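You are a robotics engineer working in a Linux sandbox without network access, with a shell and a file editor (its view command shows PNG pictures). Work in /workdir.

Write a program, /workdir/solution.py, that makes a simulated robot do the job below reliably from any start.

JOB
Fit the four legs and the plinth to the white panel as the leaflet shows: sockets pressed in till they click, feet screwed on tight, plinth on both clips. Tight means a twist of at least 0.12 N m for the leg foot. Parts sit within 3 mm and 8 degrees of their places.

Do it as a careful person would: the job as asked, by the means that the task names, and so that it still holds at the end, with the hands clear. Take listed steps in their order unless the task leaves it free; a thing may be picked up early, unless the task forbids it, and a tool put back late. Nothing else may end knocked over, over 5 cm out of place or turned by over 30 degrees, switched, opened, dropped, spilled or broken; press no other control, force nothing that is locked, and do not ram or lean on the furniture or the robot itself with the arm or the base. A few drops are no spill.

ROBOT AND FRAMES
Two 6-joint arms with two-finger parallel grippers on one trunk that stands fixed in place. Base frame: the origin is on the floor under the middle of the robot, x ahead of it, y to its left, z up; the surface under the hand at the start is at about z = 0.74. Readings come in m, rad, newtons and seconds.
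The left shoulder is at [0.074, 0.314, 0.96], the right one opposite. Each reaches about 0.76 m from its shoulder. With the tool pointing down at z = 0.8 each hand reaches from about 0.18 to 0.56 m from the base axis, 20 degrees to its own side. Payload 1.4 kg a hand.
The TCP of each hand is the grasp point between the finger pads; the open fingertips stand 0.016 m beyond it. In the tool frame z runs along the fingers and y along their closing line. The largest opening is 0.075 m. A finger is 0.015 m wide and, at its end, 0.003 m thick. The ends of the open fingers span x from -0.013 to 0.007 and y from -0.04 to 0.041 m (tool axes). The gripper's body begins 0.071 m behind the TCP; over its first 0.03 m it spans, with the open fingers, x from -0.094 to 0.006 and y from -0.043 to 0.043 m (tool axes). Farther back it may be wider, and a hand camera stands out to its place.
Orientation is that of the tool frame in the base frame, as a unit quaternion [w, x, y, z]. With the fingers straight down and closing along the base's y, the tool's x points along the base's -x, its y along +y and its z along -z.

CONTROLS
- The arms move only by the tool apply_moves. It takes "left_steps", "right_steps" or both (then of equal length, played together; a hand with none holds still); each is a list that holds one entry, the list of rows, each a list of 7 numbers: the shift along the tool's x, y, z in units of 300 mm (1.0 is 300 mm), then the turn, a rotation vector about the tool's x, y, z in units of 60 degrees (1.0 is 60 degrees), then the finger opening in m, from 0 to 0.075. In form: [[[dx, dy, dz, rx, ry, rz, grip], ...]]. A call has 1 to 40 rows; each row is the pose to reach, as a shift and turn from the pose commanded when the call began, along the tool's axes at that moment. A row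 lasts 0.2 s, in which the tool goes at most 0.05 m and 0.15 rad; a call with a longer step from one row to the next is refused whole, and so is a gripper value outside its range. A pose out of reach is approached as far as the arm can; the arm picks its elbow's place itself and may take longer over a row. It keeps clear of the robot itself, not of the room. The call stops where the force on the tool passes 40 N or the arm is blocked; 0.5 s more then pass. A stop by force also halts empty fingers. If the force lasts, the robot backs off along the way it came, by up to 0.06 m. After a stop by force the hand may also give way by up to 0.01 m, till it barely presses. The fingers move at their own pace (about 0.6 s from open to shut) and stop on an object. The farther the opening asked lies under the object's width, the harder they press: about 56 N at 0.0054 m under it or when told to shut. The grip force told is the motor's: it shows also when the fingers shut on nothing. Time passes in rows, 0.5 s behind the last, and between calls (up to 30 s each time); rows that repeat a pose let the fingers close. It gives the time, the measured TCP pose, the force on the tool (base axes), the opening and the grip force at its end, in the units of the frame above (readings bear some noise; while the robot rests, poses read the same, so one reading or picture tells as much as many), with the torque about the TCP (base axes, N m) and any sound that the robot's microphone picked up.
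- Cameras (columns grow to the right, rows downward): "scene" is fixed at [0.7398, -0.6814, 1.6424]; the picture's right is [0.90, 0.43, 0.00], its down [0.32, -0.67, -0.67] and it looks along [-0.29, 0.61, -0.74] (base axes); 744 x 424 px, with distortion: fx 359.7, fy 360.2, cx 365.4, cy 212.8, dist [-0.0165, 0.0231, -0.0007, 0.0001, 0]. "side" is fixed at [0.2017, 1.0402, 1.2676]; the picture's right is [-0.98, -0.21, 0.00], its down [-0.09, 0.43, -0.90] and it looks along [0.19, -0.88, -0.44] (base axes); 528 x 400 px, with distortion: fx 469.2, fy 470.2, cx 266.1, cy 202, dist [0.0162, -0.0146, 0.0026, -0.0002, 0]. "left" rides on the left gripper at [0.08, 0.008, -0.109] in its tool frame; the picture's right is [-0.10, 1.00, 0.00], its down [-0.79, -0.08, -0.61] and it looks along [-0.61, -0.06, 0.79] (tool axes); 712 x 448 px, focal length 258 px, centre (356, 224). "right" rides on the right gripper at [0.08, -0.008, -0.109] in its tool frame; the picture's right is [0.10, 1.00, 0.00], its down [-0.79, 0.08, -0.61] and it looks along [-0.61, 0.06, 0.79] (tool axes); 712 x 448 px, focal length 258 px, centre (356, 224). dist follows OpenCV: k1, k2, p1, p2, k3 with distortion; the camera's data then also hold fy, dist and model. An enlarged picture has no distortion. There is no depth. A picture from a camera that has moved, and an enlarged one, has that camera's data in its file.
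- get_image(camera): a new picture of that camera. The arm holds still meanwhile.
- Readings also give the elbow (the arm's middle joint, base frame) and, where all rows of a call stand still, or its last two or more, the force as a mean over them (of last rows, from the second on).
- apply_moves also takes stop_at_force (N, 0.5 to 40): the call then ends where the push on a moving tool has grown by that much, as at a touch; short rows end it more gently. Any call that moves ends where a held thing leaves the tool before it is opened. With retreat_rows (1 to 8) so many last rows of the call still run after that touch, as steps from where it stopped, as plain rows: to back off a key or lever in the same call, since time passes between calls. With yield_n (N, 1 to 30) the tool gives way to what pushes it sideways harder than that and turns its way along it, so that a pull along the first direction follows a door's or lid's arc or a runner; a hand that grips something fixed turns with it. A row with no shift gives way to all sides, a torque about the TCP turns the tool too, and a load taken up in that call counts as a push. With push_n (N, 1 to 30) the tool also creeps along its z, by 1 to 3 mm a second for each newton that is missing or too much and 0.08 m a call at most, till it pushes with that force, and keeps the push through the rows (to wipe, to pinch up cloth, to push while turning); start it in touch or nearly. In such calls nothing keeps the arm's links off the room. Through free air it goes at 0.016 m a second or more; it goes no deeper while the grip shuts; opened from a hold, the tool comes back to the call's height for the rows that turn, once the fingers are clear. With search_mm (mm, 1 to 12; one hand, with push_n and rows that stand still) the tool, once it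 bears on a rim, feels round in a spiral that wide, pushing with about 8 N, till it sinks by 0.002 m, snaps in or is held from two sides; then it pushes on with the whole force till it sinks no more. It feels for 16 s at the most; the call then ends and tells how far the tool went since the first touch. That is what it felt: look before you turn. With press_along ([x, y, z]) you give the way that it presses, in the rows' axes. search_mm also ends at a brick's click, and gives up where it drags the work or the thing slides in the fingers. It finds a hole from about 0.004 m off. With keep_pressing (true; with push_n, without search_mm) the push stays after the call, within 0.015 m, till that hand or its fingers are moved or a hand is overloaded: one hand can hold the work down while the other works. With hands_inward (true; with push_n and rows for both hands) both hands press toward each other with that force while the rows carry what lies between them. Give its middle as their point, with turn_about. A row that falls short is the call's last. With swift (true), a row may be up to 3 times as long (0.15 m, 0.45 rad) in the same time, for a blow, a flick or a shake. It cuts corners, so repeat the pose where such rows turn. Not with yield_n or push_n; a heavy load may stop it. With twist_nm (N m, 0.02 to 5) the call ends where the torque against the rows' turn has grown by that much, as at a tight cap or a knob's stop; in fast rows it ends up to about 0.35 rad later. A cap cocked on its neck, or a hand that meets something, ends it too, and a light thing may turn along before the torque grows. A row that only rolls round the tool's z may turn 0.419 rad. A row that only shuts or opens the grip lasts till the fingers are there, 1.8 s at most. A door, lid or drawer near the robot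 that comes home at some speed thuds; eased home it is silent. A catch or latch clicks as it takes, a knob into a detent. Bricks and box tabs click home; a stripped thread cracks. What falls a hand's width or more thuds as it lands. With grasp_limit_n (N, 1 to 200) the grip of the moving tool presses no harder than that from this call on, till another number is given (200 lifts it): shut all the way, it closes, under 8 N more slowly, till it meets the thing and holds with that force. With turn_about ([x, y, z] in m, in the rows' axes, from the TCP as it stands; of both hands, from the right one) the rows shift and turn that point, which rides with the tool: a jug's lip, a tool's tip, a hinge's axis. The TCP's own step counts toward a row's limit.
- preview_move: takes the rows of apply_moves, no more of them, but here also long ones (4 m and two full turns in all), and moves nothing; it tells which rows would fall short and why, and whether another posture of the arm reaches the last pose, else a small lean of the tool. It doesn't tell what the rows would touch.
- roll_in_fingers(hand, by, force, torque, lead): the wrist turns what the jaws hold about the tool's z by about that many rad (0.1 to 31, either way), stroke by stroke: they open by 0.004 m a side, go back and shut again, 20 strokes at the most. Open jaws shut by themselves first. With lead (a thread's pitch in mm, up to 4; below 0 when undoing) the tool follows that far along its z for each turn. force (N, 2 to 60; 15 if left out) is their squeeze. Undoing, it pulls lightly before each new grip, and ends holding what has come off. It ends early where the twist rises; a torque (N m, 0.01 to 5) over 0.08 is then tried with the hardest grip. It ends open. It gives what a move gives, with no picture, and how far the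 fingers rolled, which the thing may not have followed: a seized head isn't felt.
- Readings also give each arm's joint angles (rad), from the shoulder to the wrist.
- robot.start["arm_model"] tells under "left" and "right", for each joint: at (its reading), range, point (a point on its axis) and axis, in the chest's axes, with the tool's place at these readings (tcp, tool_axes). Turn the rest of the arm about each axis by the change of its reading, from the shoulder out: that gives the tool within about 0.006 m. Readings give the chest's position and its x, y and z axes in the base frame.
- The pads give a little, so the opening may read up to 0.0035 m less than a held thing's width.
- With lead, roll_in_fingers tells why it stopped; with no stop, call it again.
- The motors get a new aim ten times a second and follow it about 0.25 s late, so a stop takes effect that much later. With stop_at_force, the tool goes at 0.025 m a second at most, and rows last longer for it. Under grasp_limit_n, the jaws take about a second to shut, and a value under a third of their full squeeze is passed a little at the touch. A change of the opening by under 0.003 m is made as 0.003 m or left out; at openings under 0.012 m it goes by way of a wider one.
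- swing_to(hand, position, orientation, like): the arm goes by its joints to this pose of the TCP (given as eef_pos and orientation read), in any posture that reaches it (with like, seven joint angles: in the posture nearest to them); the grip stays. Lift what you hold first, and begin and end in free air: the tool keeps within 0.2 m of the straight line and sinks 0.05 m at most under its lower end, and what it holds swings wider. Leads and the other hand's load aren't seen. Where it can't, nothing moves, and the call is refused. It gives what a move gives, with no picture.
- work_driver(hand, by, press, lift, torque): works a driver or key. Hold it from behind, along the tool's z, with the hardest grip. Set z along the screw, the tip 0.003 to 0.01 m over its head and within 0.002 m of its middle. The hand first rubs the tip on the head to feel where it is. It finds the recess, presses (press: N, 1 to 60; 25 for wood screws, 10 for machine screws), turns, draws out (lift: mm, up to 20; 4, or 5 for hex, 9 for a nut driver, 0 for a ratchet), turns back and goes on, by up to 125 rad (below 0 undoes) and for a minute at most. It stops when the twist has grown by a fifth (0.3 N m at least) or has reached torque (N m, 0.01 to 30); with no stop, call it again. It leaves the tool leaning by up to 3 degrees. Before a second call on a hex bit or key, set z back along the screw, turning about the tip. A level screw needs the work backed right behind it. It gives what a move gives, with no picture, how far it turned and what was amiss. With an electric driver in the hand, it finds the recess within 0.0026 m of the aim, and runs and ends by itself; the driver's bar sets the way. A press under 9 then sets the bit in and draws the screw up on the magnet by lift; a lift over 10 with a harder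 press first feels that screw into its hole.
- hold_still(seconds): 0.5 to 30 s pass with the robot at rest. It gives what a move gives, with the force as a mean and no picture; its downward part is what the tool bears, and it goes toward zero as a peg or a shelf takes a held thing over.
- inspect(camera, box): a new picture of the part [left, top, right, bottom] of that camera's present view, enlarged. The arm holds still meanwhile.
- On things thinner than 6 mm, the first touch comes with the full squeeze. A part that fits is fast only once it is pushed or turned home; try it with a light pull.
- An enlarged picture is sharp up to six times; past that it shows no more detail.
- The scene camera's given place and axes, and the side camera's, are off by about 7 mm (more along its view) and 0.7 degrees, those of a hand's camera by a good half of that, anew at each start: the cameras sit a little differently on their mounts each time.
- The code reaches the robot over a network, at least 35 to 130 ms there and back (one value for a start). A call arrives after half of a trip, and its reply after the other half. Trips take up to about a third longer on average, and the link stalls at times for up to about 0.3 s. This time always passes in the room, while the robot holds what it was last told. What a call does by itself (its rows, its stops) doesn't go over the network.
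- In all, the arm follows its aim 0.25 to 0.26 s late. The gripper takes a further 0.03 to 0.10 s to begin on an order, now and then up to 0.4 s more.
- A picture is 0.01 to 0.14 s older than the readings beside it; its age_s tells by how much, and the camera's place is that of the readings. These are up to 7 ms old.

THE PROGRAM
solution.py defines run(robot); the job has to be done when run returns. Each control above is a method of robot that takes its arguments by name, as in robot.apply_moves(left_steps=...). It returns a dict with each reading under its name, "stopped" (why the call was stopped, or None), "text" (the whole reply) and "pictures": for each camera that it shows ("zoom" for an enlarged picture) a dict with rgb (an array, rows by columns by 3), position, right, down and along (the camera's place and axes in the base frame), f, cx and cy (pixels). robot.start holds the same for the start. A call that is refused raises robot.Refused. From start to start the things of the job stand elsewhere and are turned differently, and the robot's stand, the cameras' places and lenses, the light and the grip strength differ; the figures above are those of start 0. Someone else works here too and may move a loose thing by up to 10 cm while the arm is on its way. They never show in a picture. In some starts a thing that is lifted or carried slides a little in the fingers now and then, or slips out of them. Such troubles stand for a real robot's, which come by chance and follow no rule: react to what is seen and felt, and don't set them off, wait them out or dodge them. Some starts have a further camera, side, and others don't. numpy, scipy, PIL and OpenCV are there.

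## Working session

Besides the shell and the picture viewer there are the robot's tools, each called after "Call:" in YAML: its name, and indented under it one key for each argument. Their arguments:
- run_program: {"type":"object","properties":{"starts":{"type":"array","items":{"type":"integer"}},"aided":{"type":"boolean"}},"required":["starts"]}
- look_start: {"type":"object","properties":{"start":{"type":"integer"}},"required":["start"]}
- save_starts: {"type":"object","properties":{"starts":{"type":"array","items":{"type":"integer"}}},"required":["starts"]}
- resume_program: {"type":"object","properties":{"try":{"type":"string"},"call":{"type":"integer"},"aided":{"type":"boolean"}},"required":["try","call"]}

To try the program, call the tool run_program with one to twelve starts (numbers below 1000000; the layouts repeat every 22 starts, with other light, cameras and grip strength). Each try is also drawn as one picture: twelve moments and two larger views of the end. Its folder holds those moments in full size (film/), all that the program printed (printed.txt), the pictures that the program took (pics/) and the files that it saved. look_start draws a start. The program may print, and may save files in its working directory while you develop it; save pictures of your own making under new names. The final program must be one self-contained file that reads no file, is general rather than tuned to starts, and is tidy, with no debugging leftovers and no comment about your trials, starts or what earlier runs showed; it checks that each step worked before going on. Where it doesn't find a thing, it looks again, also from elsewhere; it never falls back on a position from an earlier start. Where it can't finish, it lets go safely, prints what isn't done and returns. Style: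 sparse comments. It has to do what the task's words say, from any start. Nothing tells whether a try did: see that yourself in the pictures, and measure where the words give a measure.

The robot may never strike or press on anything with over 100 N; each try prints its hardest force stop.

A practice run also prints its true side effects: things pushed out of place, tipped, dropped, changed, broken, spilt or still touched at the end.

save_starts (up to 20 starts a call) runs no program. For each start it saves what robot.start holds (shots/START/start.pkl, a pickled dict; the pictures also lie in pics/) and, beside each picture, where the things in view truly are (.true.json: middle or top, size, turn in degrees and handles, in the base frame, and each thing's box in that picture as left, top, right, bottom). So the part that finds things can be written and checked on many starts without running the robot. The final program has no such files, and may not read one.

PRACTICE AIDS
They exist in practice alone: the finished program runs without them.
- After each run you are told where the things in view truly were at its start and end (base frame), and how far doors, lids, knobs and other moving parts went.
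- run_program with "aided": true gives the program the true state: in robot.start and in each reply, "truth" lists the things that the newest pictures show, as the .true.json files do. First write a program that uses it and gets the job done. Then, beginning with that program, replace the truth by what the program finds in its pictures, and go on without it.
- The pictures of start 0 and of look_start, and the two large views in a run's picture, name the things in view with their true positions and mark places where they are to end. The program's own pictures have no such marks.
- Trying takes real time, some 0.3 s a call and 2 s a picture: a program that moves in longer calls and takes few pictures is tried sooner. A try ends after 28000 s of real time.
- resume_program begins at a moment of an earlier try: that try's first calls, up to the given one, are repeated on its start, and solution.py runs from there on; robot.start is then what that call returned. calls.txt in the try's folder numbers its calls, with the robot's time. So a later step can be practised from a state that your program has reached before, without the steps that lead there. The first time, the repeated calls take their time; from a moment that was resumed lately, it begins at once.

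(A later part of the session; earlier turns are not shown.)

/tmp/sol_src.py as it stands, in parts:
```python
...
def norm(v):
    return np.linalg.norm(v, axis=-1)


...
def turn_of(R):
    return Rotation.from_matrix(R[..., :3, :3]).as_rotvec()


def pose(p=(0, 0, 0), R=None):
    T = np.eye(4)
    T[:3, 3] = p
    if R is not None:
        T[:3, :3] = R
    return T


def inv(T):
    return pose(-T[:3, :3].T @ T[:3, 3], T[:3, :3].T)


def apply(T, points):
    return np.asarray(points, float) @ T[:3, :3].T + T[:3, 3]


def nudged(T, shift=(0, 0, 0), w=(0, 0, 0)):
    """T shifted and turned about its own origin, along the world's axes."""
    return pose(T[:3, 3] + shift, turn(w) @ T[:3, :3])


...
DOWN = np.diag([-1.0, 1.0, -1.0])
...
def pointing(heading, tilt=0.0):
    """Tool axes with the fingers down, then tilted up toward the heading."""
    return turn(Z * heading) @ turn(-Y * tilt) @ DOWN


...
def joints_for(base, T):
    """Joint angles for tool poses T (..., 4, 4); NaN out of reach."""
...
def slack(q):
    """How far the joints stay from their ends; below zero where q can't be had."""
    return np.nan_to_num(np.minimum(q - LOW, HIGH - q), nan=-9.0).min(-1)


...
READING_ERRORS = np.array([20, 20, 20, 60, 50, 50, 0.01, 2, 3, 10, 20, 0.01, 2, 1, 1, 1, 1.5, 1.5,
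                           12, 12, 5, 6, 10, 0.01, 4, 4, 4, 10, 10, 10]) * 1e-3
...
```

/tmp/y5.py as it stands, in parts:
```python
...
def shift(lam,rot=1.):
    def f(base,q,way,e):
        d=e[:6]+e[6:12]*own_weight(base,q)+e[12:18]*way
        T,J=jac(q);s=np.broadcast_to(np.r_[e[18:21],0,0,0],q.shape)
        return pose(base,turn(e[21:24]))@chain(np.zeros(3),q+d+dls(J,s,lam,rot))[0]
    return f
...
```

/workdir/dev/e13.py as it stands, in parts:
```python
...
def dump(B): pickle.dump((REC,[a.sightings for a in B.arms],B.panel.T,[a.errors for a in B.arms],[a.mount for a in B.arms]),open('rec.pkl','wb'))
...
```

```bash
cd /workdir/dev; sed -i "s/^D=\[\]/tp=truth_panel\ndef truth_panel(s):\n    t=tp(s)\n    if t: return t\n    p=first_state('052_start%d'%s).panel.T[:2,3];c=[.41 if p[0]<.435 else .46,round(p[1]*20)\/20];print(s,p,c);return dict(centre=c)\nD=[]/" /tmp/y8.py; python3 /tmp/y8.py
```

```text
11 [0.4502 0.0424] [0.46, 0.05]
7 [0.4259 0.0502] [0.41, 0.05]
7 [0.4259 0.0502] [0.41, 0.05]
7 [0.4259 0.0502] [0.41, 0.05]
11 [0.4502 0.0424] [0.46, 0.05]
11 [0.4502 0.0424] [0.46, 0.05]
_start2l   14  14 [ 8  0  5 19 -9 42  0 -3 -6  3  0 -1  1 -7] [-3 -2  0] [-2  2  0] [-1  2 -1]
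_start2r   15  13 [ -7   7   0  83  15  -3   0  -4  14  17   0  -2  -1 -10] [-3  0  3] [-2 -8  3] [  0 -11   2]
_start5l   17  17 [  0   8   9 -44   0 -22   1  -1   3  -7  -2   4   7 -17] [-1  0  2] [-2 -1  0] [-1 -4 -2]
_start5r   43  22 [   9   -3    4 -120  -44   -8    0    2   -5  -28    4    4   -1   -8] [ 0 -1  1] [-1 10  1] [-3 15  0]
_start8l   20  20 [ -5  -2   4  42  -3 -44   2  -3   5  12   0   0   2  -7] [-1  1  2] [-1  6  1] [0 7 0]
_start8r   12  12 [-16   0   6 -49  34  34   1  -3  -1 -10   3   2  -4  -8] [-1  2  0] [-2  3  0] [-2  6 -1]
start11l   16  16 [ 12   9  12  12 -35  50   1  -3   1   7   3   1   3 -16] [-2 -2  1] [-1  3  0] [ 0  3 -1]
start11r   23  23 [ -6  12  19  55   6  60   1  -4   5  15   6   0  -3 -21] [-5  2  2] [-3 -7  0] [ 0 -7 -1]
_start7l   12  11 [  2   3   6 -72   7  21   1   0  -4 -16  -1   2   2 -11] [-2  0 -1] [-2 -4 -1] [-3 -8 -2]
_start7r   16  16 [  7   8  11  49 -27  30   1  -1   9  13   4  -1  -2 -17] [-3  0  2] [-1 -6  1] [ 1 -6 -1]
_start3l    8   8 [  0   5   6  -9   8  -4   1   1   4  -1  -2   2   2 -12] [-1  0  1] [-1  1  0] [ 0  0 -1]
_start3r   17  17 [-13   4  16 -14  41 -28   1  -7   5  -1  -2   2  -4 -14] [-4  2  1] [-3 -1  1] [-3  1  0]
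_start6l   15  15 [  6   7  14  34 -12  47   1  -2   5  11   3   1   5 -19] [-3  1  3] [-1  7  2] [0 7 0]
_start6r   28  25 [  2   8  10  75 -30  53   2   3   0  21   6  -2  -1 -19] [-2 -1  1] [  1 -10   0] [  4 -11  -2]
5L         97  92 [ -1   8   0 -37   1 -21   2   5  19  -7  -1   0   3 -23] [1 0 0] [ 0 -1 -1] [-1 -4 -2]
7L        136  95 [ -3   1 -12 -66   7  27   3   5  19 -15   1   1   0 -14] [2 1 1] [ 0 -5  0] [-2 -7 -1]
7R        152 111 [  8   4   5  52 -25  27   1   8  23  15   5  -3   2 -22] [1 1 1] [ 2 -4  0] [ 3 -6 -1]
11L       127 120 [ 10   4   9  17 -34  52   1   7  20   8   3   0   3 -17] [ 0 -2  1] [0 3 0] [ 1  2 -1]
11R       213 133 [ -2  11  14  58   9  54   0   7  25  18   4  -2  -2 -27] [0 2 1] [ 1 -7  0] [ 2 -7 -2]
```

```bash
cd /workdir/dev; cat > /tmp/y9.py <<'E'
__name__='x';exec(open('/tmp/y5.py').read())
D=pickle.load(open('/tmp/D.pkl','rb'));np.set_printoptions(linewidth=250)
m=shift(0.01)
def fit3(model,D,sel,SP,mean,anchor,movable):
    name,base,mount,P,q,way,seen_,root=D;sg=np.sign(base[1]);A=pose([.3,.3*sg,.8],DOWN);qa=joints_for(base,A)
    def res(x):
        e=mean+x[:-3]*SP;found=model(base,q[sel],way[sel],e)@nudged(mount,e[24:27],e[27:30])@seen_[sel]
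        Q=nudged(P,x[-3:]*[1,1,0],Z*x[-1]) if movable else P
        mm=(root[sel]@np.c_[found[:,:3,3]-Q[:3,3],turn_of(found[:,:3,:3]@Q[:3,:3].T)][...,None]).ravel()
        return np.r_[mm/(1+mm**2/9)**.25,x,(model(base,qa,0,e)[:3,3]-A[:3,3])/anchor]
    r=least_squares(res,np.zeros(len(SP)+3),method='lm');return 2*r.cost,mean+r.x[:-3]*SP,nudged(P,r.x[-3:]*[1,1,0],Z*r.x[-1]) if movable else P
SP0=READING_ERRORS.copy();SP1=SP0.copy();SP1[18:20]=.03;SP1[20]=.01
wide=SP1*2
E=np.array([fit3(m,d,slice(None),wide,0*SP0,.005,False)[1] for d in D[-5:]]);print((E*1e3).round(1))
pickle.dump(E,open('/tmp/E.pkl','wb'))
mean=np.zeros(30);mean[[8,9,10,12,22]]=np.array([1.5,6,22,-2,-18])*1e-3
SP2=SP1.copy();SP2[[8,9,10,12,22]]=np.array([1.5,4,8,1,7])*1e-3
rng=np.random.default_rng(0)
for name,model,SP,mu,anc in (('old',old,SP0,0*mean,9),('shift',m,SP0,0*mean,9),('anchor',m,SP1,0*mean,.003),('mean',m,SP2,mean,.003),('mean2',m,SP2,mean,.002)):
    out=[]
    for d,e0 in zip(D[-5:],E):
        c,e,P=fit3(model,d,slice(0,9),SP,mu,anc,True);base=d[1];sg=np.sign(base[1])
        Ts=[pose([x,y*sg,z],pointing(np.arctan2(y*sg-base[1],x-.06)+h,t)) for x in(.3,.4,.5,.6) for y in(0,.15,.3,.45) for z in (.77,.9) for h in(-.7,0,.7) for t in (.2,.5,.8)]
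        q=joints_for(base,np.array(Ts));q=q[(slack(q)>.03)&(q[:,2]>-.85)]
        err=norm(apply(d[3]@inv(P),model(base,q,0,e)[:,:3,3])-m(base,q,0,e0)[:,:3,3])*1e3
        out.append('%.0f %.1f/%.1f %s'%(c,np.sqrt((err**2).mean()),err.max(),((P-d[3])[:2,3]*1e3).round().astype(int)))
    print('%-7s'%name,' | '.join(out))
E
python3 /tmp/y9.py
```

```text
[[ -1.1   8.2  -0.4 -37.2   0.5 -20.6   0.    1.    2.    5.1  19.6   0.   -2.4  -1.2  -0.6   0.   -0.9  -0.7  -6.7  -1.4   0.6   3.  -22.9  -0.   -1.1   1.8  -3.    3.1   5.6  -0.8]
 [ -3.4   1.7 -14.2 -65.5   7.   26.8   0.    0.8   3.7   5.1  19.5   0.   -2.9  -0.4  -0.6  -0.3  -0.6  -0.3 -15.    1.4   1.2  -0.6 -14.4   0.    2.6  -1.5   2.1   1.1  -1.3   0.6]
 [  8.4   3.3   5.3  51.6 -24.7  28.2   0.    1.    1.3   8.8  23.6   0.   -2.5  -1.5  -0.5   0.   -1.1  -0.9  15.2   4.6  -3.2   1.8 -22.2   0.    1.6   3.1  -5.5   4.9  -0.1  -2.7]
 [ 10.3   3.6   9.7  16.  -34.4  50.4   0.    1.    0.9   6.9  20.6   0.   -3.1  -1.3  -0.7  -0.1  -0.8  -0.9   8.2   2.8   0.    3.1 -17.2   0.    4.8  -1.9  -4.3   3.3  -5.7  -1.9]
 [ -2.   10.9  15.9  57.8   8.5  55.1   0.    1.    0.    7.4  25.2   0.   -1.7  -1.6  -0.6  -0.8  -0.6  -0.5  18.2   3.6  -2.   -1.7 -27.7  -0.   -4.2   0.7  -0.8   0.7  -2.9  -1.3]]
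old     15 1.8/3.5 [7 2] | 13 2.9/7.6 [15  1] | 21 2.9/4.7 [-11  -7] | 17 1.7/3.3 [-10  -8] | 24 1.9/3.8 [-17  -3]
shift   15 1.8/3.4 [7 3] | 13 2.9/7.4 [21  0] | 20 2.9/4.6 [-10 -11] | 17 1.7/3.3 [-7 -2] | 23 1.3/2.8 [-24 -12]
anchor  15 1.9/3.8 [1 0] | 12 2.6/6.9 [1 0] | 23 2.0/3.6 [ 2 -2] | 16 1.6/3.3 [-2 -1] | 23 1.3/2.6 [ 1 -1]
mean    13 1.7/2.9 [1 0] | 10 2.4/6.4 [1 1] | 19 2.2/3.5 [ 2 -2] | 16 1.4/2.0 [-3  0] | 20 1.4/2.4 [ 0 -1]
mean2   13 1.4/2.6 [1 0] | 10 2.5/6.4 [1 1] | 20 1.7/3.0 [ 3 -2] | 16 1.2/1.8 [-3  0] | 20 1.2/2.3 [ 1 -2]
```

```bash
cd /workdir; dev/L 052_start5 | sed -n '/##### fit_plinth/,$p' | grep 'plinth off\|clip off\|trimmed\|lowered\|borne\|stood\|!!!!!\|#####\|measure\|draw\|grasp' | cut -c1-120 | head -90; dev/L 052_start5 | grep -B6 '!!!!!' | head -30 | cut -c1-130
```

```text
##### fit_plinth None t2050 t2041
draw -inf -> 2.02 ('left', (-95, -100), array([-0.06 ,  0.035,  0.   ]), array([-0.0413,  0.014 ,  0.    ,  0.    ,  0. 
grasp miss [ 0.5 -0.3  1.1  0.5 -0.8 -5.1] open 0.067
  drawn 1.5 [-47.514   36.6951   0.9659] [ 5.  -4.9 -1.3]
  drawn 2.2 [-48.8631  36.1543   0.8165] [ 3.  -1.  -1.1]
  drawn 2.9000000000000004 [-49.4561  36.3749   0.586 ] [ 4.8  0.4 -0.2]
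  drawn 3.6000000000000005 [-49.3748  37.081    0.7325] [ 2.4 -1.5 -1.3]
  drawn 4.300000000000001 [-50.4029  38.4501   0.2619] [ 2.1 -3.4 -0.4]
  drawn 5.000000000000001 [-51.8499  38.1388   0.2971] [1.1 2.9 0.5]
  drawn 5.700000000000001 [-55.2705  39.3987   0.5803] [ 2.7 -1.1  0.7]
draw 1.01 -> 2.34 ('right', (-95, 100), array([0.01, 0.01, 0.  ]), array([-0.0294,  0.0284,  0.    ,  0.    ,  0.    , -
grasp miss [-0.3  1.1  0.2  3.9  0.4 -2.8] open 0.066
  drawn 1.5 [ 7.5767  6.8858 -0.5126] [-4.3 -8.   5. ]
draw 2.30 -> 2.70 None
measure clip 0.85 199 [  1.1   0.1  -0.8   2.    6.4 -27.3]
clip off -0.9746138253745992
measure clip 0.88 205 [ 0.3 -1.  -0.2  1.3  6.9 23.3]
clip off -0.22995986927985104
== checkpoint 1210 drawn
plinth grasp right 4 2.5567253715172873 1.9409515819060423
grasp miss [-0.7 -2.5 -0.8  2.3 -1.2  2.6] open 0.048
measure plinth 0.33 263 [-10.8  -2.6  -1.8 -14.6 109.  -12.7]
!!!!! the plinth is not to be seen
  stood [0.2 0.4 1.6]
!!!!! the panel is not to be seen
##### fit_plinth None t2298 t2324
plinth grasp right 4 1.9543587057972962 1.9543587057972962
grasp miss [-0.8 -2.3  0.3  1.4  1.6 -3.7] open 0.048
measure plinth 0.78 625 [-3.8  0.9  0.4 13.1 -7.  -2.4]
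plinth off [11.7356 -7.6256  1.721 ] [ 0.5493 -0.1226  0.3007]
measure plinth 0.25 206 [-12.8   3.    3.8  15.3  64.9   1.8]
!!!!! the plinth is not to be seen
  stood [-1.2 -0.6  2. ]
##### fit_plinth None t2429 t2457
plinth grasp right 4 1.9476625497097884 1.9476625497097884
grasp miss [ 0.9 -2.3  1.3  0.   2.1  0.2] open 0.048
measure plinth 0.78 640 [ -3.3   1.8   1.3   2.8 -14.4  -3.6]
plinth off [ 9.3307 -2.4327  2.0383] [0.4906 0.4326 0.4557]
!!!!! the plinth finds no free way
  stood [-4.7 10.6 17.6]
##### fit_plinth None t2555 t2584
plinth grasp right 5 0.6655479546042288 0.6655479546042288
grasp miss [ 0.8  0.3  0.5 -0.8 -0.2  2.5] open 0.041
measure plinth 0.76 597 [-1.4 -2.9  2.3  9.3 -9.7 -2.8]
plinth off [5.0322 1.4209 2.38  ] [ 0.6335 -0.0879  2.0957]
measure plinth 0.82 686 [-3.2 -3.1 -2.7 -2.5  5.7 -2.8]
plinth off [ 8.3113 -7.0544 28.1361] [-0.7998  1.9087 -0.4992]
  trimmed [-1.6  2.6 32.5] [0.6645 1.2412 0.2578]
  lowered [-3.2  3.4 23.8] [-6.8 -1.7 -3. ]
  borne [-2.8  3.3 23.7] [ 1.4 -0.4  0.8]
  trimmed [-2.8  5.7 31.9] [0.8112 1.305  0.3411]
  lowered [-2.9  7.5 23.6] [9.9 0.7 0. ]
  borne [-2.7  7.9 22.7] [ 3.1  0.6 -0.4]
  trimmed [ 1.3 -2.  27.1] [ 0.1176  0.9652 -0.0073]
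  lowered [-1.8 -1.7 21.3] [-10.3  -2.6  -2.8]
  borne [-1.8 -1.  20. ] [4.9 1.6 1.1]
measure clip 0.69 171 [ -1.    0.   -0.4   7.1   0.2 -84.5]
clip off -5.816640494814129
measure clip 0.90 208 [ -1.    0.1  -0.2   5.3   2.1 -10.2]
clip off -0.8123574818174755
measure plinth 0.83 662 [ -0.5  -2.6  -3.  -21.9   4.4   4.9]
plinth off [ 9.2691 -7.8379 26.9065] [-2.1134  1.6435 -0.0805]
  trimmed [-3.5 -0.8 31.3] [-0.1104  1.4552  0.0941]
  lowered [-1.8 -1.1 21.3] [-2.  -0.5 -1.1]
  borne [-0.8  0.3 19.7] [8.5 1.2 1. ]
  trimmed [-2.6  2.9 42. ] [1.7003 1.2933 0.3361]
  lowered [-6.  -0.1 20.7] [ 3.5  0.6 -0.7]
  borne [-5.7  0.9 19.4] [-0.3 -0.8 -1. ]
  trimmed [-3.8 -2.6 27. ] [-0.2715  1.8582 -0.2023]
  lowered [-4.7 -2.9 21.8] [-0.2 -1.4 -2.1]
  borne [-6.  -6.8 14. ] [10.5  1.8 -2. ]
measure plinth 0.82 579 [ 2.7  3.2  1.9  2.5 -2.  -3.5]
plinth off [-4.1108 -3.0276 15.8465] [-1.2168  2.8213 -0.87  ]
  stood [-0.5 -0.5 -0.7]
measure plinth 0.77 636 [  1.2   1.5   2.4   5.8 -16.8   0.6]
plinth off [0.4125 1.2034 1.6772] [ 0.5124 -0.3082 -0.2972]
##### fit_foot (-95, -100) t1064 t817
plan foot value 3.04 right [ 0.6817 -0.2183  0.7613] lean 1 tilt 40 None
relook foot 0.58 87 [ 2.2  0.3  2.1  1.  28.  -0.2]
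  [v083]
grasp miss [-4.9 -2.  -7.  -5.3 29.4  0.1] open 0.075
  width 0.0 0.051000000000000004
!!!!! the fingers missed the foot
--
== checkpoint 792 fit_foot
##### fit_foot (-95, 100) t1117 t1380
plan foot value 3.03 right [ 0.6818 -0.219   0.7615] lean 1 tilt 40 None
relook foot 0.61 89 [ 3.  -0.2  2.5  3.2 19.7  0.1]
  [v091]
grasp miss [ -8.1  -1.  -18.8  -3.6  44.9  -3. ] open 0.075
!!!!! the fingers don't get round the foot
--
  [v094]
route -0.0001 0.0266 10
hold 0.54/41 0.60/48 [  1.5   2.5   1.   16.7 -17.6   2.1]
  [v095]
seat tube 0.26 39 [-0.8  2.   0.1  9.9 -3.1  0. ]
  [v096]
!!!!! the place for the foot is not to be seen
--
  anchor 0.76 350 [ 0.6 -0.3 -1.1 -6.6  1.1  2.3]
  anchor 0.61 356 [ 0.6 -0.4 -1.2 -6.3 -0.6  3.3]
measure plinth 0.33 263 [-10.8  -2.6  -1.8 -14.6 109.  -12.7]
  [v120]
  [v121]
  [v122]
```

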